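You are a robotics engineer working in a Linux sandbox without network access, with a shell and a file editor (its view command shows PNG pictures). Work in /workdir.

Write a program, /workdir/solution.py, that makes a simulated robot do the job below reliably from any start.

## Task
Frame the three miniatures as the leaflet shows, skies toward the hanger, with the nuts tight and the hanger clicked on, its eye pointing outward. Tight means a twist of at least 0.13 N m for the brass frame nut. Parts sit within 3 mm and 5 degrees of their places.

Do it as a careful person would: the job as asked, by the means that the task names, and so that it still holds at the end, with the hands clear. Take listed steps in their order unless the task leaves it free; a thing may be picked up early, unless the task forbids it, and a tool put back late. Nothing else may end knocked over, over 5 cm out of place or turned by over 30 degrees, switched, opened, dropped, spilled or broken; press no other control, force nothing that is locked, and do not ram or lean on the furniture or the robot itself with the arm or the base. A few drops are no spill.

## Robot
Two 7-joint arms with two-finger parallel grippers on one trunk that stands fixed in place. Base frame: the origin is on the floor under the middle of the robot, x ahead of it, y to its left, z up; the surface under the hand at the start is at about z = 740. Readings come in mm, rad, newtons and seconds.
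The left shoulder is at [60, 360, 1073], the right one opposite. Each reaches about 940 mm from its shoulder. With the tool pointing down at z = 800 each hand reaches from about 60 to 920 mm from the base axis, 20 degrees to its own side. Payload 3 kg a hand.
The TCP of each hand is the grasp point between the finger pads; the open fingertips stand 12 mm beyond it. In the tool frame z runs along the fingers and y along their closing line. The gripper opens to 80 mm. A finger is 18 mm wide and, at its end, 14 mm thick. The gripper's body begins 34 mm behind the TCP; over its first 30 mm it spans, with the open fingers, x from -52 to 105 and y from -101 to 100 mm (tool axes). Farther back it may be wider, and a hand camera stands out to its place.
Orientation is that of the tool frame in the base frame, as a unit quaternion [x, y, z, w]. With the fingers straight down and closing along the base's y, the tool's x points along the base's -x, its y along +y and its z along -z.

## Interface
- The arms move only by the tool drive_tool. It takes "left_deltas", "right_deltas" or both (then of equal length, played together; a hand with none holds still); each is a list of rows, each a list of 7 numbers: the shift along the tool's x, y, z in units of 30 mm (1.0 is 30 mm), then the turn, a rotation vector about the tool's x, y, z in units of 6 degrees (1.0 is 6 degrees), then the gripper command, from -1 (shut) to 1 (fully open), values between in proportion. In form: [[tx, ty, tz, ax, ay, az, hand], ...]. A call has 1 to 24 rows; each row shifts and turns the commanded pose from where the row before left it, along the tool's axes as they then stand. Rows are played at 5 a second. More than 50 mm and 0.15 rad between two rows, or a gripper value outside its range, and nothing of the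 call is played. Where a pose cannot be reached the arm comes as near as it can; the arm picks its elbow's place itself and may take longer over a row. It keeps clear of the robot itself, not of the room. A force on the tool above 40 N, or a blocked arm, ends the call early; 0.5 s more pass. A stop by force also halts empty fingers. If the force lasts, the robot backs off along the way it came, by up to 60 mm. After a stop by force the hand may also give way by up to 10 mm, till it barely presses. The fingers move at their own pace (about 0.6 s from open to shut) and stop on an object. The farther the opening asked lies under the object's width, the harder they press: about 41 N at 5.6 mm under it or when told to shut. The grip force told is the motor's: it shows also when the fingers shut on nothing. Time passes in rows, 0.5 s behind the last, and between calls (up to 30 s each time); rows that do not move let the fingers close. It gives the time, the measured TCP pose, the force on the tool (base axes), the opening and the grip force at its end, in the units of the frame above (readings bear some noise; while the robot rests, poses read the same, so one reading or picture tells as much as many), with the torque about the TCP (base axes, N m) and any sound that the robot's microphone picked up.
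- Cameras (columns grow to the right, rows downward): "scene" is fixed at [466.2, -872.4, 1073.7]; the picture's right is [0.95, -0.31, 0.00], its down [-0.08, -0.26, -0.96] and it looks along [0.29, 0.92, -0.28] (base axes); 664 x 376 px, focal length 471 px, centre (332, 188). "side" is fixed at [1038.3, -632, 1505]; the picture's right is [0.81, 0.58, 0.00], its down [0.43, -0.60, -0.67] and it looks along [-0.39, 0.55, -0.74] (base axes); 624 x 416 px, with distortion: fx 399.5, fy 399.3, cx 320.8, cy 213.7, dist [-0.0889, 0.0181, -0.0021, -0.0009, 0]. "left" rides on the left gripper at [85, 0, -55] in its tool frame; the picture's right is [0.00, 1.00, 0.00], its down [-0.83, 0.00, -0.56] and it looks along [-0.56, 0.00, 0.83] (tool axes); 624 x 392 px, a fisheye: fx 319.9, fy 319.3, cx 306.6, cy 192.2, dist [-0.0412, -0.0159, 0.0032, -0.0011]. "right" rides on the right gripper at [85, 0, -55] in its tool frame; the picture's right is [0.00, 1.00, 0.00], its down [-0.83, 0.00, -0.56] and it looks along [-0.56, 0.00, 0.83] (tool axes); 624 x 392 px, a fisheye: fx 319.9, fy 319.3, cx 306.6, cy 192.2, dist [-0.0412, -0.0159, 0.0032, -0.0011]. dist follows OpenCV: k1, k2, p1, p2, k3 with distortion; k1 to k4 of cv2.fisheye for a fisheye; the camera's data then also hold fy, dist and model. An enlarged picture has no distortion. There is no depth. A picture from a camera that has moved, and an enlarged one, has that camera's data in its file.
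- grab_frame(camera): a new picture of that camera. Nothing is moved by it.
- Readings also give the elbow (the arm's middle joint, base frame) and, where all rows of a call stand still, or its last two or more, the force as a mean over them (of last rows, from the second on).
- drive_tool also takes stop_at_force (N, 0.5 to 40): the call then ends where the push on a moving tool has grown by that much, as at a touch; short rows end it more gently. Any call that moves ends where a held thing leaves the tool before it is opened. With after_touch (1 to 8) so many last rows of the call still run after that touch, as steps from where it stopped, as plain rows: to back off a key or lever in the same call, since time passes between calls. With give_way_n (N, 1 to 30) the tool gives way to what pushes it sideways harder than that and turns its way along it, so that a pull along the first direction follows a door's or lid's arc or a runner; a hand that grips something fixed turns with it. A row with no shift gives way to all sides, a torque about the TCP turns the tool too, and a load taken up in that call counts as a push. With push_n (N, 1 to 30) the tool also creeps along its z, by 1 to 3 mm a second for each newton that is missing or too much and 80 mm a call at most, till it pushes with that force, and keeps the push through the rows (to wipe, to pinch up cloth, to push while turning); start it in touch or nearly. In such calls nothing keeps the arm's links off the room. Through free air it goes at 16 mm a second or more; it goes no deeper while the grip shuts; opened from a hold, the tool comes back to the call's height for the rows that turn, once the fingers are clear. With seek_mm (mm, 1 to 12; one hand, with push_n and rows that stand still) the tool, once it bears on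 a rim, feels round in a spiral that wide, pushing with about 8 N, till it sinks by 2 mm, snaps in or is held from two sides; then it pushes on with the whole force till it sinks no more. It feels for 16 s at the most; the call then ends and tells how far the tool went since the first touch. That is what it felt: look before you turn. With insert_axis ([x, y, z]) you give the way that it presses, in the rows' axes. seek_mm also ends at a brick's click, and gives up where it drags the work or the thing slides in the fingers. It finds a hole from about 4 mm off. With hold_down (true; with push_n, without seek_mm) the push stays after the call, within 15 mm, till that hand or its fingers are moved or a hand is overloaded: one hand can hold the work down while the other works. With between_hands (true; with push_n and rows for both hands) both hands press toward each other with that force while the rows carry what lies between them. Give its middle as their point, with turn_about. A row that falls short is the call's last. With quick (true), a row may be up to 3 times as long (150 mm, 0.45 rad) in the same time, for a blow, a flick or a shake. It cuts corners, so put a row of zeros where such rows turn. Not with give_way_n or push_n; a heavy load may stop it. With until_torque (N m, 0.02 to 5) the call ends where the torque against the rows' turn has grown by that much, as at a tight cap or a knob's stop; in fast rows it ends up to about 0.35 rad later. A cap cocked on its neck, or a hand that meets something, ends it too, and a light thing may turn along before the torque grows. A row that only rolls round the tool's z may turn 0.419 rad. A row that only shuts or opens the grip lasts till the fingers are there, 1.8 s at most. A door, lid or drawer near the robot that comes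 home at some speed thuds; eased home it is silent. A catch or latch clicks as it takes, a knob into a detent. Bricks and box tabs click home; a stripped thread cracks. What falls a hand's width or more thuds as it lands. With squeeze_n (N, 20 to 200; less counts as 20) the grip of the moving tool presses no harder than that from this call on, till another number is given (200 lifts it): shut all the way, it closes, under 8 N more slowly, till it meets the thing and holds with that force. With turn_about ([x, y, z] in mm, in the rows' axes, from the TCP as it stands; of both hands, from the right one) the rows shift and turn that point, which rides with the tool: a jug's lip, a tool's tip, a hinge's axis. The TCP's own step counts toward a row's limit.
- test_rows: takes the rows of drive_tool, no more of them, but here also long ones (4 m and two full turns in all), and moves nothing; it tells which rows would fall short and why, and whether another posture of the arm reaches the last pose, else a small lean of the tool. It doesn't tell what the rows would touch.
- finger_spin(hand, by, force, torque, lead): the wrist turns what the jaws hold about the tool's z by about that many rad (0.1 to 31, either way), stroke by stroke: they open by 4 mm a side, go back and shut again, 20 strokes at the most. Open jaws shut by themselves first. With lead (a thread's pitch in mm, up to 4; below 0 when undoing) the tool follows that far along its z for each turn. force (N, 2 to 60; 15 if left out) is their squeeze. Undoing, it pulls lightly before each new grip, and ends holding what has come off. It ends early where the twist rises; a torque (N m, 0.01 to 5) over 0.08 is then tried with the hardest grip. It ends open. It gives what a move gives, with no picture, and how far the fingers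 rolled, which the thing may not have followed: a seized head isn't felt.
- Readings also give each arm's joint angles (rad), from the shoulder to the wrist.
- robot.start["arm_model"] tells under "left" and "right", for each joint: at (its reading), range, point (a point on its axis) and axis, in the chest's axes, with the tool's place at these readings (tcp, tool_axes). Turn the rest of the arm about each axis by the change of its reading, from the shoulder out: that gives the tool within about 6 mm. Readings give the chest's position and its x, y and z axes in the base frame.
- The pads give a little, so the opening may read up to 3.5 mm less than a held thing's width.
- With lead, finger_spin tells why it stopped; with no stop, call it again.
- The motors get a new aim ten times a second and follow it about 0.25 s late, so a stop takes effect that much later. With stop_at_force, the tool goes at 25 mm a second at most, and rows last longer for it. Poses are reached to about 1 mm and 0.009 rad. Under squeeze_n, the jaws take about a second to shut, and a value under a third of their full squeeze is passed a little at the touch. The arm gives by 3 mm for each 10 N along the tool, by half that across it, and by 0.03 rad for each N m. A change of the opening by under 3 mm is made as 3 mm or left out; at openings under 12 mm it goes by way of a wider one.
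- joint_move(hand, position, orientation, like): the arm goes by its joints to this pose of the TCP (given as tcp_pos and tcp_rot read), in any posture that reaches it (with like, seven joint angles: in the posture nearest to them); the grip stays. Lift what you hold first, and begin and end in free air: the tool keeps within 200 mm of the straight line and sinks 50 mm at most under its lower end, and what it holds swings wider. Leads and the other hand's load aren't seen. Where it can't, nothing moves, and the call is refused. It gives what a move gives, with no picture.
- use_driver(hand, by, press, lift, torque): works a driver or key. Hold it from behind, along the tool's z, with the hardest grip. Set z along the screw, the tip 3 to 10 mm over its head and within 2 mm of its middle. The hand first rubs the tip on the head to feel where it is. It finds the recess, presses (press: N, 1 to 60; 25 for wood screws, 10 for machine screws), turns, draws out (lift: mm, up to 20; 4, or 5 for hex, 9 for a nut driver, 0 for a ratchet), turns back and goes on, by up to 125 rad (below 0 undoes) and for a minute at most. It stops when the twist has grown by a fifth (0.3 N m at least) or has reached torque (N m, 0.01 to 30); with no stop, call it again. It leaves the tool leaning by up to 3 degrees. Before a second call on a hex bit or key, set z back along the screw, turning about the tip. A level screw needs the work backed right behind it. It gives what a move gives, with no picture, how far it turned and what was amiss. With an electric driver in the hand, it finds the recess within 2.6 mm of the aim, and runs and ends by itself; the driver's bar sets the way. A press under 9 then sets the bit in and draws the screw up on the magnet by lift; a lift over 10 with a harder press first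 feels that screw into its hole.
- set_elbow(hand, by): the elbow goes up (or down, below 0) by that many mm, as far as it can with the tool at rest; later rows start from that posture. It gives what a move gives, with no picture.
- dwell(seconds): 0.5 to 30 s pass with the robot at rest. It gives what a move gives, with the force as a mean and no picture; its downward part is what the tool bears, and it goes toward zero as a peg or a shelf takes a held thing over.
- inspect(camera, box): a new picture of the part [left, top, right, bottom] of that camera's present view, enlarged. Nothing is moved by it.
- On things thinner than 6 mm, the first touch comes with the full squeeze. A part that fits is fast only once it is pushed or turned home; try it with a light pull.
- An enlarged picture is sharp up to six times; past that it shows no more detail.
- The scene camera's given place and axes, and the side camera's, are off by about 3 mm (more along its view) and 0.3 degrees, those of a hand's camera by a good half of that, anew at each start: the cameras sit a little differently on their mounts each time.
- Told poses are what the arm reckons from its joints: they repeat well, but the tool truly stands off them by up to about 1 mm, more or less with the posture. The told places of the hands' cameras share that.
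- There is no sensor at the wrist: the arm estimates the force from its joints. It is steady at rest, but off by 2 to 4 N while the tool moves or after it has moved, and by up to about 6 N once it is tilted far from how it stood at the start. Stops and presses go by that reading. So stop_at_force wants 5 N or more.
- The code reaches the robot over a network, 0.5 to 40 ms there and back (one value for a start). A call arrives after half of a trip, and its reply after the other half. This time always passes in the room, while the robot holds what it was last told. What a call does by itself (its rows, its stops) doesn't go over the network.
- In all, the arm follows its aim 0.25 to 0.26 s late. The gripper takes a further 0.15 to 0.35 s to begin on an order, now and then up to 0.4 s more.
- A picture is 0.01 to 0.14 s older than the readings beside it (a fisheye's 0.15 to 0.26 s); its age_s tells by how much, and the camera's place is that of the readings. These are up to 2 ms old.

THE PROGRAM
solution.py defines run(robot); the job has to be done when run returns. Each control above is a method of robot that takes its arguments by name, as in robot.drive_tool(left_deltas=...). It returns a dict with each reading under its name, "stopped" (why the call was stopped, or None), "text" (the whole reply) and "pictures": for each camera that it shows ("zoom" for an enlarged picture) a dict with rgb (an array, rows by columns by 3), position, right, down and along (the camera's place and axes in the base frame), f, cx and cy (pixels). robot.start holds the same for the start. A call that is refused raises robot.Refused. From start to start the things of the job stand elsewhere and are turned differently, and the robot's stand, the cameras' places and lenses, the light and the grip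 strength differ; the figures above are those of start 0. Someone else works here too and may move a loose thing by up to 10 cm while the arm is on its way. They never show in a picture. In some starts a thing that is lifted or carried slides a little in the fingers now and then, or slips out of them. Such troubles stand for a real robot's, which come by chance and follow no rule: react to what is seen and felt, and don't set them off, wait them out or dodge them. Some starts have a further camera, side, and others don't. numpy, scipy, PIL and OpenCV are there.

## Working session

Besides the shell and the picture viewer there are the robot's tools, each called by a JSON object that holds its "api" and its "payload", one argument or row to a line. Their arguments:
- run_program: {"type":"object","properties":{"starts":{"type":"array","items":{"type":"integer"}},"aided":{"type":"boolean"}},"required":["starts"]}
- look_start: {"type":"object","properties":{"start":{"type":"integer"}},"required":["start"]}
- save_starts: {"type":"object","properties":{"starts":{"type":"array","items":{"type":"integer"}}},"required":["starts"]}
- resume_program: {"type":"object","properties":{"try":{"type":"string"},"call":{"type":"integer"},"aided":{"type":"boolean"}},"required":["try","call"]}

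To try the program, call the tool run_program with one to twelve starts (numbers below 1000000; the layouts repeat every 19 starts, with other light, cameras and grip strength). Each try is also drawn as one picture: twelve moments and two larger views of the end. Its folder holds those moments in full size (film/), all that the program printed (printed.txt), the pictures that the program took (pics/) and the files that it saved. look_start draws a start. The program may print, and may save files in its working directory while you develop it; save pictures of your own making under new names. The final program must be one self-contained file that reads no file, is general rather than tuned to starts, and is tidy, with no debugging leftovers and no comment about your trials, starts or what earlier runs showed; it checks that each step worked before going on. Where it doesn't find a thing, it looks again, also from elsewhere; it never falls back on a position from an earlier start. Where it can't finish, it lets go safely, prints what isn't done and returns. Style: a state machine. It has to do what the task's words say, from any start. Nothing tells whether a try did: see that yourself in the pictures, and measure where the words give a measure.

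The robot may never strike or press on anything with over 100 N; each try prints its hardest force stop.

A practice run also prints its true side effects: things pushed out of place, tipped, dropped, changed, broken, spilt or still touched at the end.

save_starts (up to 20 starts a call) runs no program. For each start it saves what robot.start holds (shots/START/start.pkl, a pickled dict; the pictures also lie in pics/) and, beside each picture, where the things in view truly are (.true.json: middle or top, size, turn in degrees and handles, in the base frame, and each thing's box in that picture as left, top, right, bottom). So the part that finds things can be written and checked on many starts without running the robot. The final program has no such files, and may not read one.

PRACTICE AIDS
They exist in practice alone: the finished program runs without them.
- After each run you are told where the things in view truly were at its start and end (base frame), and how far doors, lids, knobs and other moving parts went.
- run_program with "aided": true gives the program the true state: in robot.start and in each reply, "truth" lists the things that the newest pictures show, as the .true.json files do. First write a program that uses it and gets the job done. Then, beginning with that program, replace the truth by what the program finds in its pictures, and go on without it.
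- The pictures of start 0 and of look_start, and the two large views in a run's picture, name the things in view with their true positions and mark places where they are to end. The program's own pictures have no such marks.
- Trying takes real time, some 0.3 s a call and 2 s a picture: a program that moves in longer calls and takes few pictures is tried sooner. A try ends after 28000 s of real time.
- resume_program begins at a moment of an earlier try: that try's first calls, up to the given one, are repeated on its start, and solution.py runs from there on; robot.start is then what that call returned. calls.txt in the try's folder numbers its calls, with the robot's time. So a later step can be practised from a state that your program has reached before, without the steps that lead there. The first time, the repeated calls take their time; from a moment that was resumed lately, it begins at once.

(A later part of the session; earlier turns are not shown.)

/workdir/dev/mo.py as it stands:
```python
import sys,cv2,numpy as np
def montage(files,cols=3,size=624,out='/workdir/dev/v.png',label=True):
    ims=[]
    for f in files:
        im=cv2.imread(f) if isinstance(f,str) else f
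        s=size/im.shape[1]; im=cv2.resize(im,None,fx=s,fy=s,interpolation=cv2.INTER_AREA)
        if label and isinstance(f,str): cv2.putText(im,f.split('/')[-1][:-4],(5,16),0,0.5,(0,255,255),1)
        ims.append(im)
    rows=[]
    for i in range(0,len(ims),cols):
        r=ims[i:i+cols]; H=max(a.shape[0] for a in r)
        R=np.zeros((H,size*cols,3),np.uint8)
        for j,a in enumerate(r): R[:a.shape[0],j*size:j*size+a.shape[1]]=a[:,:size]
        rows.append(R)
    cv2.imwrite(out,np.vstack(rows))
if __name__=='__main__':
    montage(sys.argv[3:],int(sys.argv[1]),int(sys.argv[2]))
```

```bash
cd /workdir; cat src/e_arm.py src/f_planning.py
```

```text
# ------------------------------------------------------------------ an arm

class Setback(Exception):
    """A step went wrong; the job goes on from a fresh look at the table."""


@dataclass
class Load:
    kind: Kind
    pose: np.ndarray  # in the tool's axes
    gap: float        # between the fingers that hold it


class Arm:
    """One arm with its gripper and camera. The aim is the pose last commanded."""
    WRIST, WRIST_OFFSET = 207, 88

    def __init__(self, robot, name):
        start = robot.start
        self.robot, self.name, self.side = robot, name, 1 if name == "left" else -1
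        self.shoulder = start["chest position"] + np.dot(start["arm_model"][name]["point"][0], start["chest axes"])
        self.load = self.table_tint = None
        self.read(start)
        self.aim, self.opening = self.pose, OPEN
        self.lens = start["pictures"][name]
        self.mount, self.mount_error = inverse(self.pose) @ camera_pose(self.lens), np.eye(4)
        self.parking = tool_pose(420, 530 * self.side, TABLE + 260)

    def read(self, reply):
        self.pose = shift(*reply[f"{self.name}_tcp_pos"])
        self.pose[:3, :3] = Rotation.from_quat(reply[f"{self.name}_tcp_rot"]).as_matrix()
        self.gap = reply[f"{self.name}_finger_gap"]
        self.roll = self.side * (np.degrees(reply[f"{self.name}_joint angles"][6]) + 45)
        self.stopped = reply["stopped"] or ""
        if self.load and ("left the tool" in self.stopped or self.gap < self.load.gap - 8):
            lost, self.load, self.aim = self.load.kind, None, self.pose
            raise Setback(f"the {lost.name} slipped out of the fingers")

    # reach

    def stretch(self, pose):
        """The distance from the shoulder to the wrist; the straight arm spans 719."""
        offset = moved(inverse(pose), self.shoulder)
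        return np.hypot(offset[2] + self.WRIST, np.hypot(*offset[:2]) - self.WRIST_OFFSET)

    def easy_yaw(self, pose):
        """The yaw that leaves the last joint in the middle of its range."""
        x, y, _ = pose[:3, 3] - self.shoulder
        return np.degrees(np.arctan2(y, x)) - 45 * self.side

    def reaches(self, pose, spare):
        return (230 < self.stretch(pose) < 716 - spare and self.side * pose[1, 3] > spare - 290
                and abs(wrapped(yaw_of(pose) - self.easy_yaw(pose))) < 154 - spare)

    def effort(self, pose):
        return 0.15 * max(0, self.stretch(pose) - 650) + 0.02 * abs(wrapped(yaw_of(pose) - self.easy_yaw(pose)))

    def coordinates(self, pose, roll):
        """Place, lean and yaw of a pose; of all turns of that yaw, the one nearest to the roll."""
        axis = np.cross(pose[:3, 2], (0, 0, 1))
        lean = axis * lean_of(pose) / (np.linalg.norm(axis) + 1e-9)
        near = self.easy_yaw(pose) + roll
        return np.array([*pose[:3, 3], *lean[:2], near + wrapped(yaw_of(turn(*-lean) @ pose) - near)])

    def path(self, start, goal, step):
        """The poses, one to a row, on the straight way between two poses."""
        turning = abs(wrapped(yaw_of(goal) - yaw_of(start))) > 3
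        first = self.coordinates(start, self.roll)
        last = self.coordinates(goal, 0 if turning else first[5] - self.easy_yaw(goal))
        way = last - first
        rows = int(max(np.linalg.norm(way[:3]) / step, (np.hypot(*way[3:5]) + abs(way[5])) / 8)) + 1
        return [shift(*c[:3]) @ turn(*c[3:5]) @ turn(z=c[5]) @ FINGERS_DOWN
                for c in np.linspace(first, last, rows + 1)[1:]]

    # motion

    def play(self, poses, **options):
        """Drive through the poses; tells whether nothing stopped the arm."""
        for first in range(0, len(poses), 24):
            rows = []
            for pose in poses[first:first + 24]:
                step, self.aim = inverse(self.aim) @ pose, pose
                rows.append(np.r_[step[:3, 3] / 30, rotation_vector(step) / 6, 2 * self.opening / OPEN - 1].tolist())
            self.read(self.robot.drive_tool(**{f"{self.name}_deltas": rows}, **options))
            if self.stopped:
                return False
        return True

    def is_at(self, pose, distance, angle):
        miss = inverse(pose) @ self.pose
        return np.linalg.norm(miss[:3, 3]) < distance and np.linalg.norm(rotation_vector(miss)) < angle

    def move(self, *goals, step=35):
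        """Go through free air by way of the goals, and come to rest at the last."""
        poses = [pose for leg in zip((self.aim, *goals), goals) for pose in self.path(*leg, step)]
        if not self.play(poses + poses[-1:] * 2) or not self.is_at(goals[-1], 12, 4):
            self.aim = self.pose
            raise Setback(f"the {self.name} arm fell short of its goal ({self.stopped or 'out of reach'})")
        if not self.is_at(goals[-1], 2.5, 1.2):
            self.aim = self.pose
            self.play([goals[-1]] * 3)

    def settle(self, goal, tolerance):
        """Come down on the goal in small hops, until the joints' friction is made up for."""
        self.move(shift(z=6) @ goal, shift(z=2) @ goal, goal)
        for attempt in range(10):
            miss, twist = self.pose[:3, 3] - goal[:3, 3], wrapped(yaw_of(self.pose) - yaw_of(goal))
            lever = self.load.kind.radius if self.load else 30
            if max(*np.abs(miss[:2]), min(lever, 76) * np.radians(abs(twist))) < tolerance * (1 + attempt / 8):
                break
            self.aim = shift(*goal[:3, 3] + 0.7 * miss) @ turn(z=0.7 * twist) @ shift(*-goal[:3, 3]) @ goal
            aside = shift(0, 3, 5) @ goal @ turn(z=1.5)
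            self.play([aside, aside, shift(z=2) @ goal, goal, goal, goal])
        log("settle", attempt, miss, twist)  # DEV

    def lower(self, z, step, force=5):
        """Go straight down to that height, or until the hand meets something; tells if it did."""
        for _ in range(3):
            start, before = self.aim, self.pose[2, 3]
            poses = self.path(start, shift(z=z - before) @ start, step)
            if not self.play(poses + poses[-1:], stop_at_force=force):
                asked = "as much as was asked" in self.stopped
                self.aim = shift(z=self.pose[2, 3] - start[2, 3]) @ start if asked else self.pose
                return True
            if self.pose[2, 3] < z + 0.25:
                break
        return False

    def lift(self, height):
        """Go straight up, gently at first."""
        self.move(*(shift(z=z) @ self.aim for z in (3, 8, 16, height) if z <= height), step=20)

    def grip(self, opening):
        self.opening = min(opening, OPEN)
        self.play([self.aim] * 2)

    def spin(self, **options):
        self.load = None
        self.read(self.robot.finger_spin(hand=self.name, **options))
        self.aim, self.opening = self.pose, self.gap

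    # sight

    def picture(self, points=None):
        """The camera's whole picture, or the part of it that holds the points, enlarged."""
        if points is None:
            return self.robot.grab_frame(camera=self.name)["pictures"][self.name]
        rays = moved(inverse(self.pose @ self.mount @ self.mount_error), points)
        slopes = np.clip(rays[:, :2] / np.maximum(rays[:, 2:], 10), -1.2, 1.2)
        frame = [(x, y, 1) for y in (slopes[:, 1].min(), slopes[:, 1].max())
                 for x in (slopes[:, 0].min(), slopes[:, 0].max())]
        (us, vs), (height, width, _) = fisheye_pixels(np.array(frame), self.lens).T, self.lens["rgb"].shape
        part = max(*us[::2], 0), max(*vs[:2], 0), min(*us[1::2], width), min(*vs[2:], height)
        return self.robot.inspect(camera=self.name, box=[round(edge) for edge in part])["pictures"]["zoom"]

    def look(self, points=None):
        picture = self.picture(points)
        return View(picture, camera_pose(picture) @ self.mount_error, [(self.pose, hand_blockers(self.gap))],
                    self.table_tint)

    def calibrate(self):
        """Find how the camera sits on its mount from where it sees the fingers; tells if it did."""
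        view = View(self.picture(moved(self.pose, corners(box(20, 120, (-25, 14))))), self.mount)
        fit = find_pose(view, finger_shape(self.gap), np.eye(4), (6, 6, 6, 0, 0, 0), (2, 2, 2, 0.2, 0.2, 0.2))
        log("calibrate", self.name, fit.support, fit.pose[:3, 3], rotation_vector(fit.pose))  # DEV
        if fit.support > 0.7:
            self.mount_error = inverse(fit.pose @ self.mount) @ self.mount
        return fit.support > 0.7


# ------------------------------------------------------------------ what lies where

class Scene:
    """What is known of the table: the frame, the parts in it, the loose ones and the free room."""

    def __init__(self):
        self.frame = self.room = self.leaflet = None
        self.seated, self.loose, self.refuted = [], [], []

    def seated_things(self):
        return [Thing(kind, self.frame.pose @ seat) for kind, seat in self.seated]

    def frame_kind(self, add):
        """The frame as far as it is built; add is Shape.joined or Shape.covered."""
        shape, swatches = FRAME.shape, FRAME.swatches
        for kind, seat in self.seated:
            if kind not in FLATS:
                shape, swatches = add(shape, kind.shape, seat), FRAME.swatches[-2:]
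        return replace(FRAME, shape=shape, swatches=swatches)

    def update(self, top, wanted):
        """Take in a new view of the whole table, on which the wanted kinds of parts should lie."""
        frames = top.find(self.frame_kind(Shape.joined), 1, [])
        if not frames:
            raise Setback("the frame is not to be seen")
        self.frame, self.loose = replace(frames[0], kind=FRAME), []
        for kind in sorted(set(wanted), key=KINDS.index):
            known = self.seated_things() + self.loose + [thing for thing in self.refuted if thing.kind is kind]
            self.loose += top.find(kind, wanted.count(kind), known)
        log("survey", frames[0].merit, *[(t.kind.name[:4], *np.round(t.pose[:3, 3]).astype(int).tolist(), round(yaw_of(t.pose)), round(float(t.merit), 2)) for t in frames + self.loose])  # DEV
        table = top.bare.copy()
        for thing in self.loose:
            if thing.kind not in FLATS:
                rows, columns = top.cells(moved(thing.pose, corners(thing.kind.shape.bounds(14))))
                cv2.fillConvexPoly(table, cv2.convexHull(np.c_[columns, rows]), 1)
        self.room = cv2.distanceTransform(np.pad(table[1:-1, 1:-1], 1), cv2.DIST_L2, 3) * top.PITCH
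        # What hides the far part of the table is taken to be the leaflet, which leans back.
        columns = np.flatnonzero(table.any(axis=0))[::7]
        rows = len(table) - 1 - table[::-1, columns].argmax(axis=0)
        feet = [top.points[row, column, :2] for row, column in zip(rows, columns)
                if row + 6 < len(table) and top.source[row + 6, column] >= 0]
        self.leaflet = np.reshape([(x + back, y + aside, TABLE + 1.75 * back) for x, y in feet
                                   for back in range(0, 130, 6) for aside in (-15, 15)], (-1, 3))

    def obstacles(self, but=None):
        """Points on all that a hand could run into."""
        things = [self.frame, *self.loose, *(thing for thing in self.seated_things() if thing.kind not in FLATS)]
        return np.concatenate([self.leaflet] + [moved(thing.pose, thing.kind.shape.points)
                                                for thing in things if thing is not but])

    def room_at(self, points):
        """How far the bare table stretches round each of the points."""
        return self.room[TopView.cells(points)]


def touches(pose, solids, points, margin):
    """Whether the boxes at that pose come nearer to one of the points than the margin."""
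    local, solids = moved(inverse(pose), points), np.add(solids, [[-margin], [margin]])
    local = local[((local > solids[:, 0].min(axis=0)) & (local < solids[:, 1].max(axis=0))).all(axis=1)]
    return any(((local > low) & (local < high)).all(axis=1).any() for low, high in solids)


def hand_fits(tool, gap, obstacles, margin):
    lowest = min(moved(tool, corners(solid))[:, 2].min() for solid in HAND_BODY)
    return lowest > TABLE + 4 + margin and not touches(tool, hand_solids(gap), obstacles, margin)


def opening_for(tool, width, obstacles, margin):
    """How far the fingers have room to open round a thing of that width; 0 if they have none."""
    openings = (min(width + play, OPEN) for play in (12, 7, 3))
    return next((opening for opening in openings if hand_fits(tool, opening, obstacles, margin)), 0)


# ------------------------------------------------------------------ planning

@dataclass
class Grip:
    pose: np.ndarray  # of the tool, in the thing's axes
    width: float
    cost: float


@dataclass
class Pick:
    arm: Arm
    thing: Thing
    grip: Grip

    @property
    def tool(self):
        return self.thing.pose @ self.grip.pose


def grip_at(x, y, tips, yaw, tilt, width, cost=0):
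    """The grip whose pads bear on the thing at x, y and reach down to the height of tips."""
    cos, sin = np.cos(np.radians(tilt)), abs(np.sin(np.radians(tilt)))
    back = FINGERTIP + (6.5 * sin - 5) / cos
    return Grip(tool_pose(x, y, tips + 5, yaw, tilt) @ shift(z=-back), width, cost + abs(tilt))


def either_way(values):
    return sorted({sign * value for value in values for sign in (1, -1)})


def grips_on(kind, tilts):
    return [grip_at(slide, 0, kind.tips, yaw, tilt, kind.width, abs(slide) / 3) for slide in either_way(kind.slides)
            for yaw in range(0, 360, 15 if kind is NUT else 180) for tilt in either_way(tilts)]


def grips_to_fetch(kind):
    """Grips that will do for carrying a part to a handier place."""
    grips = grips_on(kind, LONG_REACH[:3] if kind in FLATS else LONG_REACH)
    for tilt in either_way(LONG_REACH):
        if kind is BAR:
            grips += [grip_at(0, 0, 12.5, yaw, tilt, 70.5, 15) for yaw in (90, -90)]
        if kind is HANGER:
            grips += [grip_at(0, 0, 4, yaw, tilt, kind.width, 5) for yaw in range(15, 360, 30)]
    return grips


class Planner:
    """Chooses which hand takes which thing, how it grips it and where it puts it."""

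    def __init__(self, scene, arms):
        self.scene, self.arms = scene, arms

    def seating(self, arm, grip, steps, spare=18):
        """The easiest of the steps for a part in that grip, as (cost, step, turn of the part)."""
        obstacles, options = self.scene.obstacles(), []
        for step in steps:
            kind, seat = step
            for yaw in range(0, 360, kind.period or 30):
                tool = self.scene.frame.pose @ seat @ turn(z=yaw) @ grip
                if arm.reaches(tool, spare):
                    options.append((arm.effort(tool), step, yaw, tool))
        for cost, step, yaw, tool in sorted(options, key=lambda option: option[0]):
            rolls = range(0, 360, 20) if step[0] is NUT else [0]
            if (hand_fits(tool, step[0].width + 5, obstacles, 0.3 if spare > 10 else -2) and not any(
                    touches(tool @ turn(z=roll), HAND_BODY, self.scene.leaflet, spare / 3) for roll in rolls)):
                return cost, step, yaw
        return None

    def ways_to_seat(self, steps):
        """All (cost, arm, grip) with which one of the steps, which take like parts, can be done."""
        kind = steps[0][0]
        for arm, grip in itertools.product(self.arms, grips_on(kind, kind.tilts)):
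            seating = self.seating(arm, grip.pose, steps)
            if seating:
                yield grip.cost + seating[0], arm, grip

    def ways_with(self, grips):
        return [(grip.cost, arm, grip) for arm in self.arms for grip in grips]

    def pick(self, things, ways, shunned=(), margin=0.8, spare=6):
        """The easiest of the ways to take one of the things, away from tool poses that failed."""
        options = []
        for thing, (cost, arm, grip) in itertools.product(things, ways):
            pick = Pick(arm, thing, grip)
            if arm.reaches(pick.tool, spare):
                cost += arm.effort(pick.tool) + apart(thing.pose, self.scene.frame.pose) / 10
                cost += sum(20 for tool in shunned
                            if apart(tool, pick.tool) < 20 and np.abs(tool - pick.tool)[:3, :3].max() < 0.4)
                options.append((cost, pick))
        for _, pick in sorted(options, key=lambda option: option[0]):
            obstacles = self.scene.obstacles(but=None if pick.thing.kind is FRAME else pick.thing)
            if hand_fits(pick.tool, min(pick.grip.width + 3, OPEN), obstacles, margin):
                return pick
        return None

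    def spot(self, arm, kind, held, grip, ways, keep_free):
        """A bare place near the held pose for a part in that grip; if there are ways to seat it, a
        place where one of them can take it."""
        obstacles = np.r_[self.scene.obstacles(), keep_free]
        places = grid(np.arange(320, 800, 14), np.arange(-600, 600, 14), TABLE).reshape(-1, 3)
        places = places[self.scene.room_at(places) > 20]
        reach = [np.hypot(*(places - other.shoulder)[:, :2].T) for other in {arm, *(way[1] for way in ways)}]
        costs = np.maximum(np.max(reach, axis=0), 660) + 0.4 * np.hypot(*(places - held[:3, 3])[:, :2].T)
        options = [(cost + abs(yaw), place, yaw) for cost, place in zip(costs, places) for yaw in range(-90, 91, 30)]
        for _, place, yaw in sorted(options, key=lambda option: option[0]):
            pose = lying(*place, yaw_of(held) + yaw)
            if (self.scene.room_at(moved(pose, kind.shape.points[::4])).min() > 10
                    and arm.reaches(pose @ grip.pose, 15)
                    and not touches(pose, [kind.shape.bounds(0)], obstacles, 11)
                    and hand_fits(pose @ grip.pose, grip.width + 12, obstacles, -2.5)
                    and (not ways or self.pick([Thing(kind, pose)], ways, margin=3, spare=16))):
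                return pose
        return None

    def lane(self, steps):
        """Points on the way along which the frame has yet to be drawn."""
        return np.concatenate([moved(shift(-way) @ self.scene.frame.pose, FRAME.shape.points[::3])
                               for way in np.linspace(0, 1.15 * self.distance_to_draw(steps), 5)])

    def distance_to_draw(self, steps):
        """How much nearer the frame has to come for all the steps to be within reach."""
        scene, distance = copy.copy(self.scene), 0
        scene.loose = []
        for step in steps:
            while distance < 300 and not any(Planner(scene, self.arms).ways_to_seat([step])):
                distance += 5
                scene.frame = Thing(FRAME, shift(-distance) @ self.scene.frame.pose)
        return distance + 12 if distance else 0

    def room_to_draw(self, distance):
        """How far, up to that distance, the frame can be drawn and leave a finger's room, and what stops it."""
        for way in range(15, distance + 5, 5):
            for thing in self.scene.loose:
                points = moved(thing.pose, thing.kind.shape.points)
                if touches(shift(-way - 18) @ self.scene.frame.pose, FRAME.shape.solids, points, 3):
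                    return way - 5, thing
        return distance, None

    def grips_on_frame(self):
        """The frame is taken by an end wall, or by a bar that is keyed into it."""
        holds = [(y, 15, 13.5) for y in (130.2, -130.2)]
        holds += [(seat[1, 3], seat[2, 3] + BAR.tips + 1, BAR.width) for kind, seat in self.scene.seated if kind is BAR]
        return [grip_at(-12, y, tips, yaw, tilt, width, abs(y) / 20) for y, tips, width in holds
                for yaw in (0, 180) for tilt in either_way(LONG_REACH)]
```

```bash
cd /workdir; cat src/g_job.py; cat dev/wrap.py dev/build.sh dev/lg.sh
```

```text
# ------------------------------------------------------------------ the job

class Job:
    """A state machine: each state is a method that does one thing and returns the next state."""
    PATIENCE = 10  # setbacks in a row before it gives up

    def __init__(self, robot):
        self.robot = robot
        self.arms = [Arm(robot, "left"), Arm(robot, "right")]
        self.arm = self.arms[0]      # the one at work; the other is parked
        self.scene = Scene()
        self.planner = Planner(self.scene, self.arms)
        self.steps = list(LEAFLET)   # still to be done
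        self.pick = self.step = self.target = None
        self.draw_by = self.surveys = self.setbacks = self.picks = self.misses = 0
        self.shunned = []

    def run(self):
        state = self.prepare
        while state:
            checkpoint(self, state)  # DEV
            try:
                state = state()
            except (Setback, self.robot.Refused) as setback:
                print(f"Setback: {setback}.")
                log("SETBACK", setback)  # DEV
                self.setbacks += 1
                state = self.recover if self.setbacks < self.PATIENCE else self.finish

    # finding and choosing

    def prepare(self):
        for arm in self.arms:
            for nearer in (0, 80, 160):
                arm.move(shift(nearer, 0, 0) @ arm.parking, step=45)
                if arm.calibrate():
                    break
        return self.survey

    def survey(self):
        """Look the whole table over, each time from somewhat other places."""
        offset = shift(*((0, 0, 0), (30, 70, -50), (40, -70, -30))[self.surveys % 3])
        self.surveys += 1
        views, worker = [], self.arm
        for arm in sorted(self.arms, key=lambda arm: arm is not worker):
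            self.use(arm)
            inner, outer = (220, 480) if arm.side > 0 else (-40, -330)
            for x, y in ((450, inner), (680, inner), (680, outer), (450, outer)):
                self.travel(offset @ tool_pose(x, y, TABLE + 340, tilt=15))
                views.append(arm.look())
                if arm.load:
                    views[-1].blockers.append((arm.pose @ arm.load.pose, [arm.load.kind.shape.bounds(3)]))
            note_table_tints(views[-4:])
            arm.table_tint = views[-1].table_tint
        self.use(worker)
        wanted = [kind for kind, _ in self.steps]
        if worker.load:
            wanted.remove(worker.load.kind)
        self.scene.update(TopView(views), wanted)
        return self.carry if worker.load else self.plan

    def plan(self):
        """Choose what to take next: a part to seat, else a part or the frame to bring within reach."""
        if not self.steps:
            return self.finish
        self.picks += 1
        if self.picks % 8 == 0:
            raise Setback("the work makes no headway")
        kind = self.steps[0][0]
        things = [thing for thing in self.scene.loose if thing.kind is kind]
        if not things:
            self.scene.refuted.clear()
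            raise Setback(f"no {kind.name} is to be seen")
        for margin, spare in ((0.8, 8), (-2.5, 3)):
            for self.pick in self.choices(things, self.shunned, margin, spare):
                if self.pick:
                    log("pick", self.pick.arm.name, self.pick.thing.kind.name, self.pick.tool[:3, 3], yaw_of(self.pick.tool), lean_of(self.pick.tool), self.pick.arm.stretch(self.pick.tool), margin)  # DEV
                    return self.look
        self.scene.refuted += things
        raise Setback(f"no hand can get at the {kind.name}")

    def choices(self, things, *terms):
        """The picks that would help to get one of the things seated, the best first."""
        planner, kind = self.planner, things[0].kind
        ways = list(planner.ways_to_seat(self.steps_for(kind)))
        yield planner.pick(things, ways, *terms)
        self.draw_by, blocker = planner.room_to_draw(planner.distance_to_draw(self.steps))
        if self.draw_by >= 15:
            yield planner.pick([self.scene.frame], planner.ways_with(planner.grips_on_frame()), *terms)
        pick = ways and planner.pick(things, planner.ways_with(grips_to_fetch(kind)), *terms)
        if pick and planner.spot(pick.arm, kind, pick.thing.pose, pick.grip, ways, planner.lane(self.steps)) is not None:
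            yield pick
        if blocker:
            yield planner.pick([blocker], planner.ways_with(grips_to_fetch(blocker.kind)), *terms)

    def look(self):
        """Make sure from close by where the chosen thing lies."""
        arm, thing, planned = self.pick.arm, self.pick.thing, self.pick.tool
        kind = self.scene.frame_kind(Shape.covered) if thing.kind is FRAME else thing.kind
        self.use(arm)
        arm.opening = OPEN
        self.travel(shift(z=kind.standoff) @ planned)
        if thing.kind is FRAME:
            self.locate_frame(arm.look())
        else:
            pose = examine(arm.look(moved(thing.pose, corners(kind.shape.bounds(18)))), thing)
            if pose is None:
                self.scene.refuted.append(thing)
                self.shunned.append(planned)
                raise Setback(f"the {kind.name} is not where it was seen")
            thing.pose, thing.eye = pose, None
        if not arm.reaches(self.pick.tool, 1) or np.abs(self.pick.tool - planned)[:3, :3].max() > 0.15:
            return self.plan
        return self.grasp

    # taking and carrying

    def grasp(self):
        arm, thing, tool, width = self.arm, self.pick.thing, self.pick.tool, self.pick.grip.width
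        obstacles = self.scene.obstacles(but=None if thing.kind is FRAME else thing)
        self.shunned.append(tool)
        arm.opening = opening_for(tool, width, obstacles, 3) or min(width + 3.5, OPEN)
        arm.settle(shift(z=14) @ tool, 0.5)
        arm.lower(tool[2, 3], step=3, force=7)
        log("grasp", arm.opening, arm.pose[:3, 3] - tool[:3, 3], arm.stopped[:20])  # DEV
        if arm.pose[2, 3] > tool[2, 3] + 2:
            raise Setback(f"the fingers landed on something beside the {thing.kind.name}")
        arm.grip(0)
        if abs(arm.gap - width + 1) > 3.5:
            raise Setback(f"the fingers did not close on the {thing.kind.name}")
        self.shunned.pop()
        if thing.kind is FRAME:
            return self.draw_frame
        held = inverse(arm.pose) @ thing.pose
        arm.load, self.misses = Load(thing.kind, shift(y=-held[1, 3]) @ held, arm.gap), 0
        self.scene.loose.remove(thing)
        arm.lift(30)
        return self.carry

    def draw_frame(self):
        arm, start = self.arm, self.arm.pose
        arm.move(shift(-self.draw_by) @ arm.aim, step=6)
        self.scene.frame.pose = shift(*(arm.pose - start)[:2, 3]) @ self.scene.frame.pose
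        self.let_go()
        self.travel(shift(z=FRAME.standoff) @ self.pick.tool)
        self.locate_frame(arm.look())
        return self.plan

    def carry(self):
        """Go on to the seat if this hand can put the part there, else to a handier place."""
        arm, load = self.arm, self.arm.load
        seating = self.planner.seating(arm, inverse(load.pose), self.steps_for(load.kind), spare=8)
        if not seating or lean_of(load.pose) > max(load.kind.tilts) + 4 or abs(load.gap - load.kind.width) > 5:
            return self.set_down
        _, self.step, yaw = seating
        self.target = self.step[1] @ turn(z=yaw)
        return self.align

    def set_down(self):
        arm, kind, planner = self.arm, self.arm.load.kind, self.planner
        steps, grip = self.steps_for(kind), Grip(inverse(arm.load.pose), arm.load.gap, 0)
        ways = list(planner.ways_to_seat(steps)) if steps and self.setbacks < 3 else []
        spot = planner.spot(arm, kind, arm.pose @ arm.load.pose, grip, ways, planner.lane(self.steps))
        if spot is None:
            raise Setback(f"there is no room to put the {kind.name} down")
        tool = spot @ inverse(arm.load.pose)
        self.travel(shift(z=28) @ tool)
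        arm.lower(tool[2, 3] + 4, step=5, force=8) or arm.lower(tool[2, 3] - 4, step=1.2)
        log("set_down", spot[:3, 3], arm.pose[2, 3] - tool[2, 3])  # DEV
        if arm.pose[2, 3] > tool[2, 3] + 6:
            raise Setback(f"something lies where the {kind.name} was to be put")
        held = arm.pose @ arm.load.pose
        self.scene.loose.append(Thing(kind, lying(*held[:2, 3], TABLE, yaw_of(held))))
        self.let_go()
        return self.plan

    # seating

    def align(self):
        """Hold the part over its seat, and measure both in the same picture."""
        arm, kind, scene = self.arm, self.arm.load.kind, self.scene
        aside = shift(-self.target[0, 3] if kind is RAIL else 0, 0, 45)
        before = scene.frame.pose
        self.travel(before @ aside @ self.target @ inverse(arm.load.pose))
        seat = moved(before @ self.target, corners(box(150, 150, (0, 5))))
        view = self.look_at_load(seat if kind in (*FLATS, BAR) else None)
        self.locate_frame(view)
        if apart(before @ self.target, scene.frame.pose @ self.target) > 8:
            return self.carry
        if kind in (NUT, HANGER):
            self.find_post()
        return self.insert

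    def insert(self):
        arm, kind = self.arm, self.arm.load.kind
        tool = self.scene.frame.pose @ self.target @ inverse(arm.load.pose)
        if lean_of(tool) > max(kind.tilts) + 6:
            return self.set_down
        nudge_by = ((0, 0), (0, 0), (0.7, 0), (-0.7, 0), (0, 0.7), (0, -0.7))[self.misses % 6]
        arm.settle(shift(z=kind.lead_in + 4) @ tool @ shift(*nudge_by), 0.2)
        arm.lower(tool[2, 3] - 1.5, step=1.2)
        log("insert", kind.name, arm.pose[:3, 3] - tool[:3, 3], lean_of(tool), arm.stretch(tool), arm.stopped[:20])  # DEV
        if arm.pose[2, 3] - tool[2, 3] < {NUT: 7.8, HANGER: 8.4}.get(kind, 1.8):
            return {NUT: self.tighten, HANGER: self.press}.get(kind, self.release)
        arm.lift(30)
        self.misses += 1
        return self.align if self.misses < 6 else self.set_down

    def tighten(self):
        for _ in range(6):
            self.arm.spin(by=31, lead=NUT_PITCH, torque=NUT_TORQUE)
            log("spin", self.arm.pose[:3, 3], self.robot.last["text"].split("fingers rolled")[-1][:150])  # DEV
            if self.arm.stopped:
                break
        if "rose to the torque" not in self.arm.stopped:
            raise Setback("the nut did not come tight")
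        return self.release

    def press(self):
        arm = self.arm
        seated = (self.scene.frame.pose @ self.target @ inverse(arm.load.pose))[2, 3]
        arm.lower(seated - 9, step=1.0, force=27)
        log("press", arm.pose[2, 3] - seated, self.robot.last["text"])  # DEV
        return self.release

    def release(self):
        self.let_go()
        return self.check

    def check(self):
        """See that the part sits where the leaflet shows it; if not, it counts as loose again."""
        arm, scene, (kind, seat) = self.arm, self.scene, self.step
        place = scene.frame.pose @ seat
        arm.opening = OPEN
        yaw = yaw_of(arm.pose) if arm.reaches(arm.pose, 0) else arm.easy_yaw(place)
        over = arm.pose if lean_of(arm.pose) > 3 else tool_pose(*arm.pose[:3, 3], yaw)
        self.travel(shift(z=place[2, 3] + 30 + kind.standoff - over[2, 3]) @ over)
        view = arm.look(moved(place, corners(box(150, 150, (0, 5)))) if kind in (*FLATS, BAR) else None)
        scene.seated.append(self.step)
        try:
            self.locate_frame(view)
        finally:
            scene.seated.pop()
        place = scene.frame.pose @ seat
        if kind in (NUT, HANGER):
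            view = arm.look(moved(place, corners(kind.shape.bounds(15))))
        view.blockers += [(thing.pose, thing.kind.shape.solids) for thing in [scene.frame, *scene.seated_things()]]
        fit = find_pose(view, kind.shape, place, (1.5, 1.5, 0, 0, 0, 0), (1, 1, 1, 1, 1, kind.swing / 2))
        miss = inverse(place) @ fit.pose
        log("check", kind.name, fit.support, miss[:3, 3], rotation_vector(miss), unlikeness(view, kind, fit.pose))  # DEV
        scene.seated.append(self.step)
        self.steps = [step for step in self.steps if step is not self.step]
        self.setbacks = self.picks = 0
        self.shunned.clear()
        return self.plan

    # trouble and the end

    def recover(self):
        if self.arm.load:
            self.arm.lift(30)
        else:
            self.let_go()
        return self.survey

    def finish(self):
        try:
            if self.arm.load:
                self.set_down()
        except (Setback, self.robot.Refused):
            self.arm.lower(TABLE + 12, step=4)
        try:
            self.let_go()
            self.travel(self.arm.parking)
        except (Setback, self.robot.Refused) as setback:
            print(f"Could not park: {setback}.")
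        if self.steps:
            print("Not done:", ", ".join(kind.name for kind, _ in self.steps))
        else:
            print("The miniatures are framed, the nuts are tight and the hanger is on.")
        return None

    # shared by the states

    def steps_for(self, kind):
        """The steps that a part of that kind could do now."""
        return list(itertools.takewhile(lambda step: step[0] is kind, self.steps))

    def use(self, arm):
        if arm is not self.arm:
            self.travel(self.arm.parking)
            self.arm = arm

    def travel(self, goal):
        """Up, across and down, at the lowest height that clears everything on the way."""
        arm = self.arm
        obstacles = self.scene.obstacles() if self.scene.frame else np.zeros((0, 3))
        solids = [] if not arm.load else [arm.load.kind.shape.bounds(0)]
        for height in (TABLE + 90, TABLE + 130, TABLE + 190, TABLE + 270):
            up, over = (shift(z=max(0, height - pose[2, 3])) @ pose for pose in (arm.aim, goal))
            if all(hand_fits(pose, OPEN, obstacles, 8)
                   and not (solids and touches(pose @ arm.load.pose, solids, obstacles, 12))
                   for pose in arm.path(up, over, 20)):
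                break
        arm.move(up, over, goal, step=35 if arm.load else 45)

    def let_go(self):
        self.arm.load = None
        self.arm.grip(max(self.arm.opening, self.arm.gap + 6) if self.arm.opening == 0 else self.arm.opening)
        self.arm.lift(30)

    def look_at_load(self, points):
        """Measure how the part sits in the fingers, in a picture that holds the points too."""
        arm, load = self.arm, self.arm.load
        held, shape = arm.pose @ load.pose, load.kind.shape
        view = arm.look(None if points is None else np.r_[points, moved(held, corners(shape.bounds(8)))])
        freedom = (2, 0.5, 1, 0.3, 2, 0.3 if load.kind.period else 0)
        fit = find_pose(view, shape, held, (2, 1, 2, 0, 2, 0), freedom)
        log("held", fit.support, (inverse(held) @ fit.pose)[:3, 3], rotation_vector(inverse(held) @ fit.pose))  # DEV
        load.pose = inverse(arm.pose) @ fit.pose
        view.blockers.append((fit.pose, np.add(shape.solids, [[-1], [1]])))
        return view

    def locate_frame(self, view):
        """Measure where the frame lies now; once both rails cover it, by the rails."""
        frame = self.scene.frame
        rails = [seat for kind, seat in self.scene.seated if kind is RAIL]
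        shape, seat = self.scene.frame_kind(Shape.covered).shape, np.eye(4)
        if len(rails) == 2:
            shape, seat = RAIL.shape, min(rails, key=lambda seat: apart(frame.pose @ seat, self.arm.pose))
        fit = find_pose(view, shape, frame.pose @ seat, (6, 6, 3, 0, 0, 2), (3, 3, 2, 0.4, 0.4, 1))
        log("frame", fit.support, (inverse(frame.pose @ seat) @ fit.pose)[:3, 3], (fit.pose @ inverse(seat))[:3, 3], rotation_vector(inverse(levelled(fit.pose)) @ fit.pose)[:2], yaw_of(fit.pose @ inverse(seat)), fit.spread)  # DEV
        if fit.support < 0.5:
            raise Setback("the frame is not where it was seen")
        frame.pose = fit.pose @ inverse(seat)

    def find_post(self):
        """Go close, and place the frame exactly by the stud or peg that the part goes on."""
        arm, frame, kind = self.arm, self.scene.frame, self.arm.load.kind
        shape = STUD if kind is NUT else PEG
        tip = frame.pose @ self.target @ shift(z=kind.lead_in)
        arm.move(shift(z=14) @ tip @ inverse(arm.load.pose), step=10)
        view = self.look_at_load(moved(tip, corners(shape.bounds(10))))
        view.blockers += [(thing.pose, thing.kind.shape.solids) for thing in self.scene.seated_things()]
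        fit = find_pose(view, shape, tip, (3, 3, 0, 0, 0, 0), (2, 2, 0.2, 0, 0, 0))
        log("post", fit.support, (fit.pose - tip)[:3, 3], fit.spread[:3])  # DEV
        if fit.support > 0.55:
            frame.pose = shift(*(fit.pose - tip)[:3, 3]) @ frame.pose


def run(robot):
    Job(robot).run()


# ---- practice wrapper
import pickle, time, os, lzma, traceback
np.set_printoptions(precision=2, suppress=True, linewidth=200)
def kind_named(n): return [k for k in KINDS if k.name == n][0]
class _P(pickle.Pickler):
    def persistent_id(s, o):
        if isinstance(o, Kind): return ('kind', o.name)
        if isinstance(o, Proxy): return ('robot', 0)
        if isinstance(o, type) and globals().get(o.__name__) is o and o.__name__ in ('Job','Arm','Scene','Planner','Thing','Load','Pick','Grip','Step','Fit'): return ('cls', o.__name__)
class _U(pickle.Unpickler):
    def persistent_load(s, p): return kind_named(p[1]) if p[0] == 'kind' else globals()[p[1]] if p[0] == 'cls' else DEV.get('robot')
DEV = {}
class Proxy:
    def __init__(s, r): s.r = r; s.start = s.last = r.start; s.Refused = r.Refused; s.n = 0
    def __getattr__(s, name):
        def call(**kw):
            s.n += 1; rep = getattr(s.r, name)(**kw)
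            if rep.get('truth'): DEV['truth'] = rep['truth']
            if 'left_tcp_pos' not in rep: return rep
            s.last = rep
            ex = ' | '.join(l for l in s.last['text'].split('\n') if not l.startswith(('left_', 'right_', 'chest', 'time:', 'left joints', 'right joints')))
            h = kw.get('hand') or kw.get('camera') or ('left' if 'left_deltas' in kw else 'right')
            if h in ('left', 'right'): print(s.n, name, h, s.last[h + '_tcp_pos'], s.last[h + '_ft_force'], s.last[h + '_torque'], s.last[h + '_finger_gap'], ex[:300], file=DEV['calls'], flush=True)
            return s.last
        return call
def log(*a):
    print('  ', *[round(float(x), 2) if isinstance(x, (float, np.floating)) else x for x in a], file=DEV.get('log'), flush=True)
def checkpoint(job, state):
    n = DEV['robot'].n
    print(f'{n} {state.__name__} [{20 - len(job.steps)}] t={DEV["robot"].last["time"]:.0f} real={time.time() - DEV["t0"]:.0f}', file=DEV['log'], flush=True)
    room = job.scene.room; lens = [a.lens for a in job.arms]
    for a in job.arms: a.lens = {**a.lens, 'rgb': np.zeros((*a.lens['rgb'].shape[:2], 0))}
    if room is not None: job.scene.room = cv2.imencode('.png', np.minimum(room, 40).astype(np.uint8))[1]
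    with open(f'ck/{n:04d}_{state.__name__}.pkl', 'wb') as f: _P(f).dump(job)
    job.scene.room = room
    if 'hook' in globals(): hook(job, state)
def restore(path):
    job = _U(open(path, 'rb')).load()
    if job.scene.room is not None: job.scene.room = cv2.imdecode(job.scene.room, 0).astype(np.float32)
    return job
_picture = Arm.picture
def _pic(s, points=None):
    p = _picture(s, points)
    pickle.dump(dict({k: v for k, v in p.items() if k != 'rgb'}, tool=s.pose, gap=s.gap, hand=s.name, mount=s.mount, error=s.mount_error, tint=s.table_tint, truth=DEV.get('truth'),
                     jpg=cv2.imencode('.webp', p['rgb'], [cv2.IMWRITE_WEBP_QUALITY, 101])[1]), open(f'ck/{DEV["robot"].n:04d}.view', 'wb'))
    return p
Arm.picture = _pic
def run(robot):
    os.makedirs('ck', exist_ok=True)
    DEV.update(robot=Proxy(robot), log=open('log.txt', 'w'), calls=open('log_calls.txt', 'w'), t0=time.time())
    if globals().get('RESUME'):
        job = restore(RESUME); fresh = Job.__new__(Job)
        job.prepare = None; del job.prepare
        Job.prepare = getattr(Job, RESUME.split('/')[-1][5:-4])
        if 'patch' in globals(): patch(job)
    else: job = Job(DEV['robot'])
    try:
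        job.run()
        if 'after' in globals(): after(job)
    except Exception as e:
        traceback.print_exc(file=DEV['log']); print('CRASH', repr(e)[:200])
#!/bin/bash
# build.sh [extra files]: practice build; build.sh final: clean build
cd /workdir
if [ "$1" = final ]; then cat src/*.py | grep -v '# DEV$' > solution.py; else cat src/*.py dev/wrap.py "$@" > solution.py; fi
python3 -c "import ast;ast.parse(open('/workdir/solution.py').read())"; wc -l solution.py
#!/bin/bash
# lg.sh run from to : compact log
awk -v a=${2:-0} -v b=${3:-9999} '/^[0-9]/{n=$1; if(n>=a&&n<=b) printf "\n%s %s%s", $1,$2,$3; next} n>=a&&n<=b{gsub(/ +/," "); gsub(/\[ /,"["); gsub(/ \]/,"]"); printf " |%s", substr($0,1,'${4:-170}')}' /workdir/runs/$1/log.txt | grep '|'
```

```bash
cd /workdir; cat dev/x.py; cat dev/dry.py; ls runs; ls runs/010* | head -20; df -h /workdir | tail -1
```

```text
import sys,pickle,glob,time,functools,os; sys.path.insert(0,'/workdir/dev')
for f in sorted(glob.glob('/workdir/src/*.py')): exec(compile(open(f).read(),f,'exec'))
from mo import montage
def log(*a): print(*[round(float(x),2) if isinstance(x,float) else x for x in a])
np.set_printoptions(precision=2,suppress=True,linewidth=170)
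_w=open('/workdir/dev/w.py').read(); exec(_w[_w.index('def L(f)'):_w.index('def bundle')])
@functools.cache
def corr(run,hand):
    p=L(f'{run}/fin80_{hand}' if run.startswith('006') else f'{run}/fin{hand}')
    v=View(p,p['mount']); sh=finger_shape(p['gap'])
    P=search_pose(v,sh,np.eye(4),[6,6,6,0,0,0]); P=search_pose(v,sh,P,[1,1,1,0,0,0]); f=fit_pose(v,sh,P,[2,2,2,.2,.2,.2],4)
    assert f.support>.7,(run,hand,f.support)
    return inverse(p['mount'])@inverse(f.pose)@p['mount']
def V(n):
    p=L(n); return View(p,camera_pose(p)@corr(n.split('/')[0],p['hand']),[(p['tool'],hand_blockers(p['gap']))])
def bundle(make,par,free,obs,iters=4,prior=1.0,reach=3.0):
    p0=dict(par)
    for it in range(iters):
        sh=make(par); A=np.eye(len(free))/prior**2; b=-A@np.array([par[k]-p0[k] for k in free]); sup=[]; D=[]
        for k in free:
            d=make({**par,k:par[k]+1e-3}).points
            D.append(d if d.shape==sh.points.shape else 2*sh.points-make({**par,k:par[k]-1e-3}).points)
        for o in obs:
            v,pose,fr=o[:3]; f=fit_pose(v,sh,pose,fr,reach); sup.append(f.support); o[3:]=[f]
            ch=visible_edges(v,sh,f.pose); px,n,m=edge_geometry(v,sh,f.pose,ch); off,s=edge_offsets(v,px,n,reach)
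            Jp=np.einsum('pk,pkj->pj',n,m); Jg=np.stack([((v.project(moved(f.pose,d[ch]))-px)*n).sum(1)*1e3 for d in D],1)
            w=s*np.clip(1-(off/(reach*1.2 if it<iters-2 else reach*.7))**2,0,1)**2
            H=Jp.T@(Jp*w[:,None])+np.diag(1/np.maximum(fr,1e-3)**2); C=Jp.T@(Jg*w[:,None])
            A+=Jg.T@(Jg*w[:,None])-C.T@np.linalg.solve(H,C); b+=Jg.T@(w*off)
        for k,x in zip(free,np.linalg.solve(A,b)): par[k]+=float(x)
    print({k:round(par[k],2) for k in free},'support',np.mean(sup).round(2),np.min(sup).round(2))
    return make(par)
def near_truth(v,name):
    c=[t for t in v.picture['truth'] if t['name'].endswith(name)]; tcp=v.picture['tool'][:3,3]
    t=min(c,key=lambda t:np.hypot(*(t['centre']-tcp)[:2]))
    P=lying(*t['centre'][:2],t['foot_top_z'][0],t['yaw']+90*(name!='rail'))
    return P@shift(-15) if name=='back' else P
R7=[f'007_start{s}' for s in (15,34,53,72)]; R8=[f'008_start{s}' for s in (15,34,53)]; R6=[f'006_start{s}' for s in S10]
def search_pose(v,sh,P,spans): return search_poses(v,sh,P,np.array(spans,float),1)[0]
def survey_views(r):
    out=[]
    for h in ('left','right'):
        vs=[V(f'{r}/sv_{h}{i}') for i in range(4)]; note_table_tints(vs)
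        out+=vs
    return out
def true_things(T):
    out=[]
    for t in T:
        k=[k for k in KINDS if k.name.split()[0] in t['name'].split()[0:1] and 'mini' in k.name or t['name'].endswith(k.name) or (t['name']=='frame back' and k is FRAME)][0]
        out.append(Thing(k,lying(*t['centre'][:2],t['foot_top_z'][0],t['yaw']+90*(k is not RAIL))@shift(-15*(k is FRAME)),None))
    return out
def top_image(top,things=()):
    im=np.zeros((*top.source.shape,3),np.uint8)
    for i,v in enumerate(top.views): m=top.source==i; im[m]=sample(v.picture['rgb'],v.project(top.points))[m]
    for t in things:
        q=moved(t.pose,t.kind.shape.points); q=t.eye+(q-t.eye)*((754-t.eye[2])/(q[:,2:]-t.eye[2]))
        for a,b in np.round((q[::3,:2]-top.points[0,0,:2])/1.5).astype(int):
            if 0<=a<im.shape[0] and 0<=b<im.shape[1]: im[a,b]=(255,0,255)
    return im[::-1,::-1,::-1].copy()
_w=open('/workdir/dev/wrap.py').read(); exec(_w[_w.index('def kind_named'):_w.index('def log(')]+_w[_w.index('def restore'):_w.index('_picture =')])
def W(run,n):
    p=pickle.load(open(f'/workdir/runs/{run}/ck/{n:04d}.view','rb')); p['rgb']=cv2.imdecode(p['jpg'],1)
    return View(p,camera_pose(p)@p['error'],[(p['tool'],hand_blockers(p['gap']))],p['tint'])
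def views(run): return sorted(int(f[-9:-5]) for f in glob.glob(f'/workdir/runs/{run}/ck/*.view'))
def states(run):
    S=[l.split()[:2] for l in open(f'/workdir/runs/{run}/log.txt') if l[0].isdigit()]; vs=views(run)
    return [(int(n),s,[v for v in vs if int(n)<v<=int(m)],f'{int(m):04d}_{t}') for (n,s),(m,t) in zip(S,S[1:])]
def JOB(run,n,s=None): return restore(f'/workdir/runs/{run}/ck/{n:04d}_{s}.pkl' if s else f'/workdir/runs/{run}/ck/{n}.pkl')
def raw(v): return v.picture['rgb'][...,::-1].copy()
exec(open('/workdir/dev/x.py').read())
import types
def checkpoint(j,s): pass
OUT=[]
def log(*a):
    if a[0]=='pick': OUT.append(f"{a[1][0].upper()}:{a[2][:3]}"+(f"/t{a[5]:.0f}" if a[5]>1 else '')+('/M' if a[7]<0 else '')+('/long' if J.pick.grip.width>70 else '')+(f'/d{J.draw_by}' if a[2]=='frame' else ''))
    if a[0]=='set_down': OUT.append('>(%d,%d)'%tuple(a[1][:2]))
class Fake:
    class Refused(Exception): pass
    def __init__(s,n):
        s.start=pickle.load(open(f'/workdir/shots/{n}/start.pkl','rb')); s.last=dict(s.start); s.P={}; s.n=0; s.rows=0
        for h in('left','right'):
            P=shift(*s.start[h+'_tcp_pos']); P[:3,:3]=Rotation.from_quat(s.start[h+'_tcp_rot']).as_matrix(); s.P[h]=P
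    def drive_tool(s,left_deltas=None,right_deltas=None,**kw):
        h='left' if left_deltas else 'right'; s.n+=1; a=J.arms[h=='right']
        for r in left_deltas or right_deltas:
            r=np.array(r); assert np.linalg.norm(r[:3])*30<50 and np.linalg.norm(r[3:6])*6<8.55,r
            s.P[h]=s.P[h]@shift(*r[:3]*30)@turn(*r[3:6]*6); s.rows+=1
            if a.stretch(s.P[h])>717 or abs(wrapped(yaw_of(s.P[h])-a.easy_yaw(s.P[h])))>160: OUT.append('!REACH')
        g=(r[6]+1)*40
        s.last={**s.last,'stopped':None,h+'_tcp_pos':s.P[h][:3,3],h+'_tcp_rot':Rotation.from_matrix(s.P[h][:3,:3]).as_quat(),h+'_finger_gap':g if g>1 else J.pick.grip.width,
          h+'_joint angles':[0]*6+[np.radians(a.side*wrapped(yaw_of(s.P[h])-a.easy_yaw(s.P[h]))-45)]}
        return s.last
    def finger_spin(s,**kw): return {**s.last,'stopped':'rose to the torque'}
Arm.calibrate=lambda s:True
Arm.look=lambda s,p=None:types.SimpleNamespace(blockers=[])
def survey(s):
    if s.scene.frame: return None
    f=f'/tmp/scene_{r}.pkl'
    if not os.path.exists(f):
        globals().update(REAL); s.scene.update(TopView(survey_views(r)),[k for k,_ in s.steps]); c=s.scene
        pickle.dump((c.frame.pose,[(t.kind.name,t.pose) for t in c.loose],c.room,0,c.leaflet),open(f,'wb'))
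    F,lo,*rest=pickle.load(open(f,'rb')); c=s.scene; c.room,c.corner,c.leaflet=rest; F[2,3]=742; c.frame=Thing(FRAME,F)
    c.loose=[Thing([k for k in KINDS if k.name==n][0],P) for n,P in lo]
    for t in c.loose: t.pose[2,3]=752 if t.kind in FLATS else 740
    globals().update(FAKE); return s.plan
REAL={k:globals()[k] for k in('examine','find_pose','unlikeness')}
FAKE=dict(examine=lambda v,t:t.pose,find_pose=lambda v,sh,P,*a:Fit(P,1,np.zeros(6)),unlikeness=lambda *a:0)
Job.survey=survey
for r in eval(sys.argv[1]):
    OUT.clear(); t0=time.time(); R=Fake(int(r.split('start')[1])); J=Job(R); J.run(); print(r,R.n,R.rows,'%.0fs'%(time.time()-t0),' '.join(OUT))
002_start0
003_start0
004_start0
005_start19
006_start0
006_start1
006_start11
006_start12
006_start15
006_start17
006_start2
006_start4
006_start7
006_start8
007_start15
007_start34
007_start53
007_start72
008_start15
008_start34
008_start53
010_start21
calls.txt
ck
film
film.png
log.txt
log_calls.txt
pics
printed.txt
solution.py
/dev/vda        252G  3.4G   78G   5% /
```

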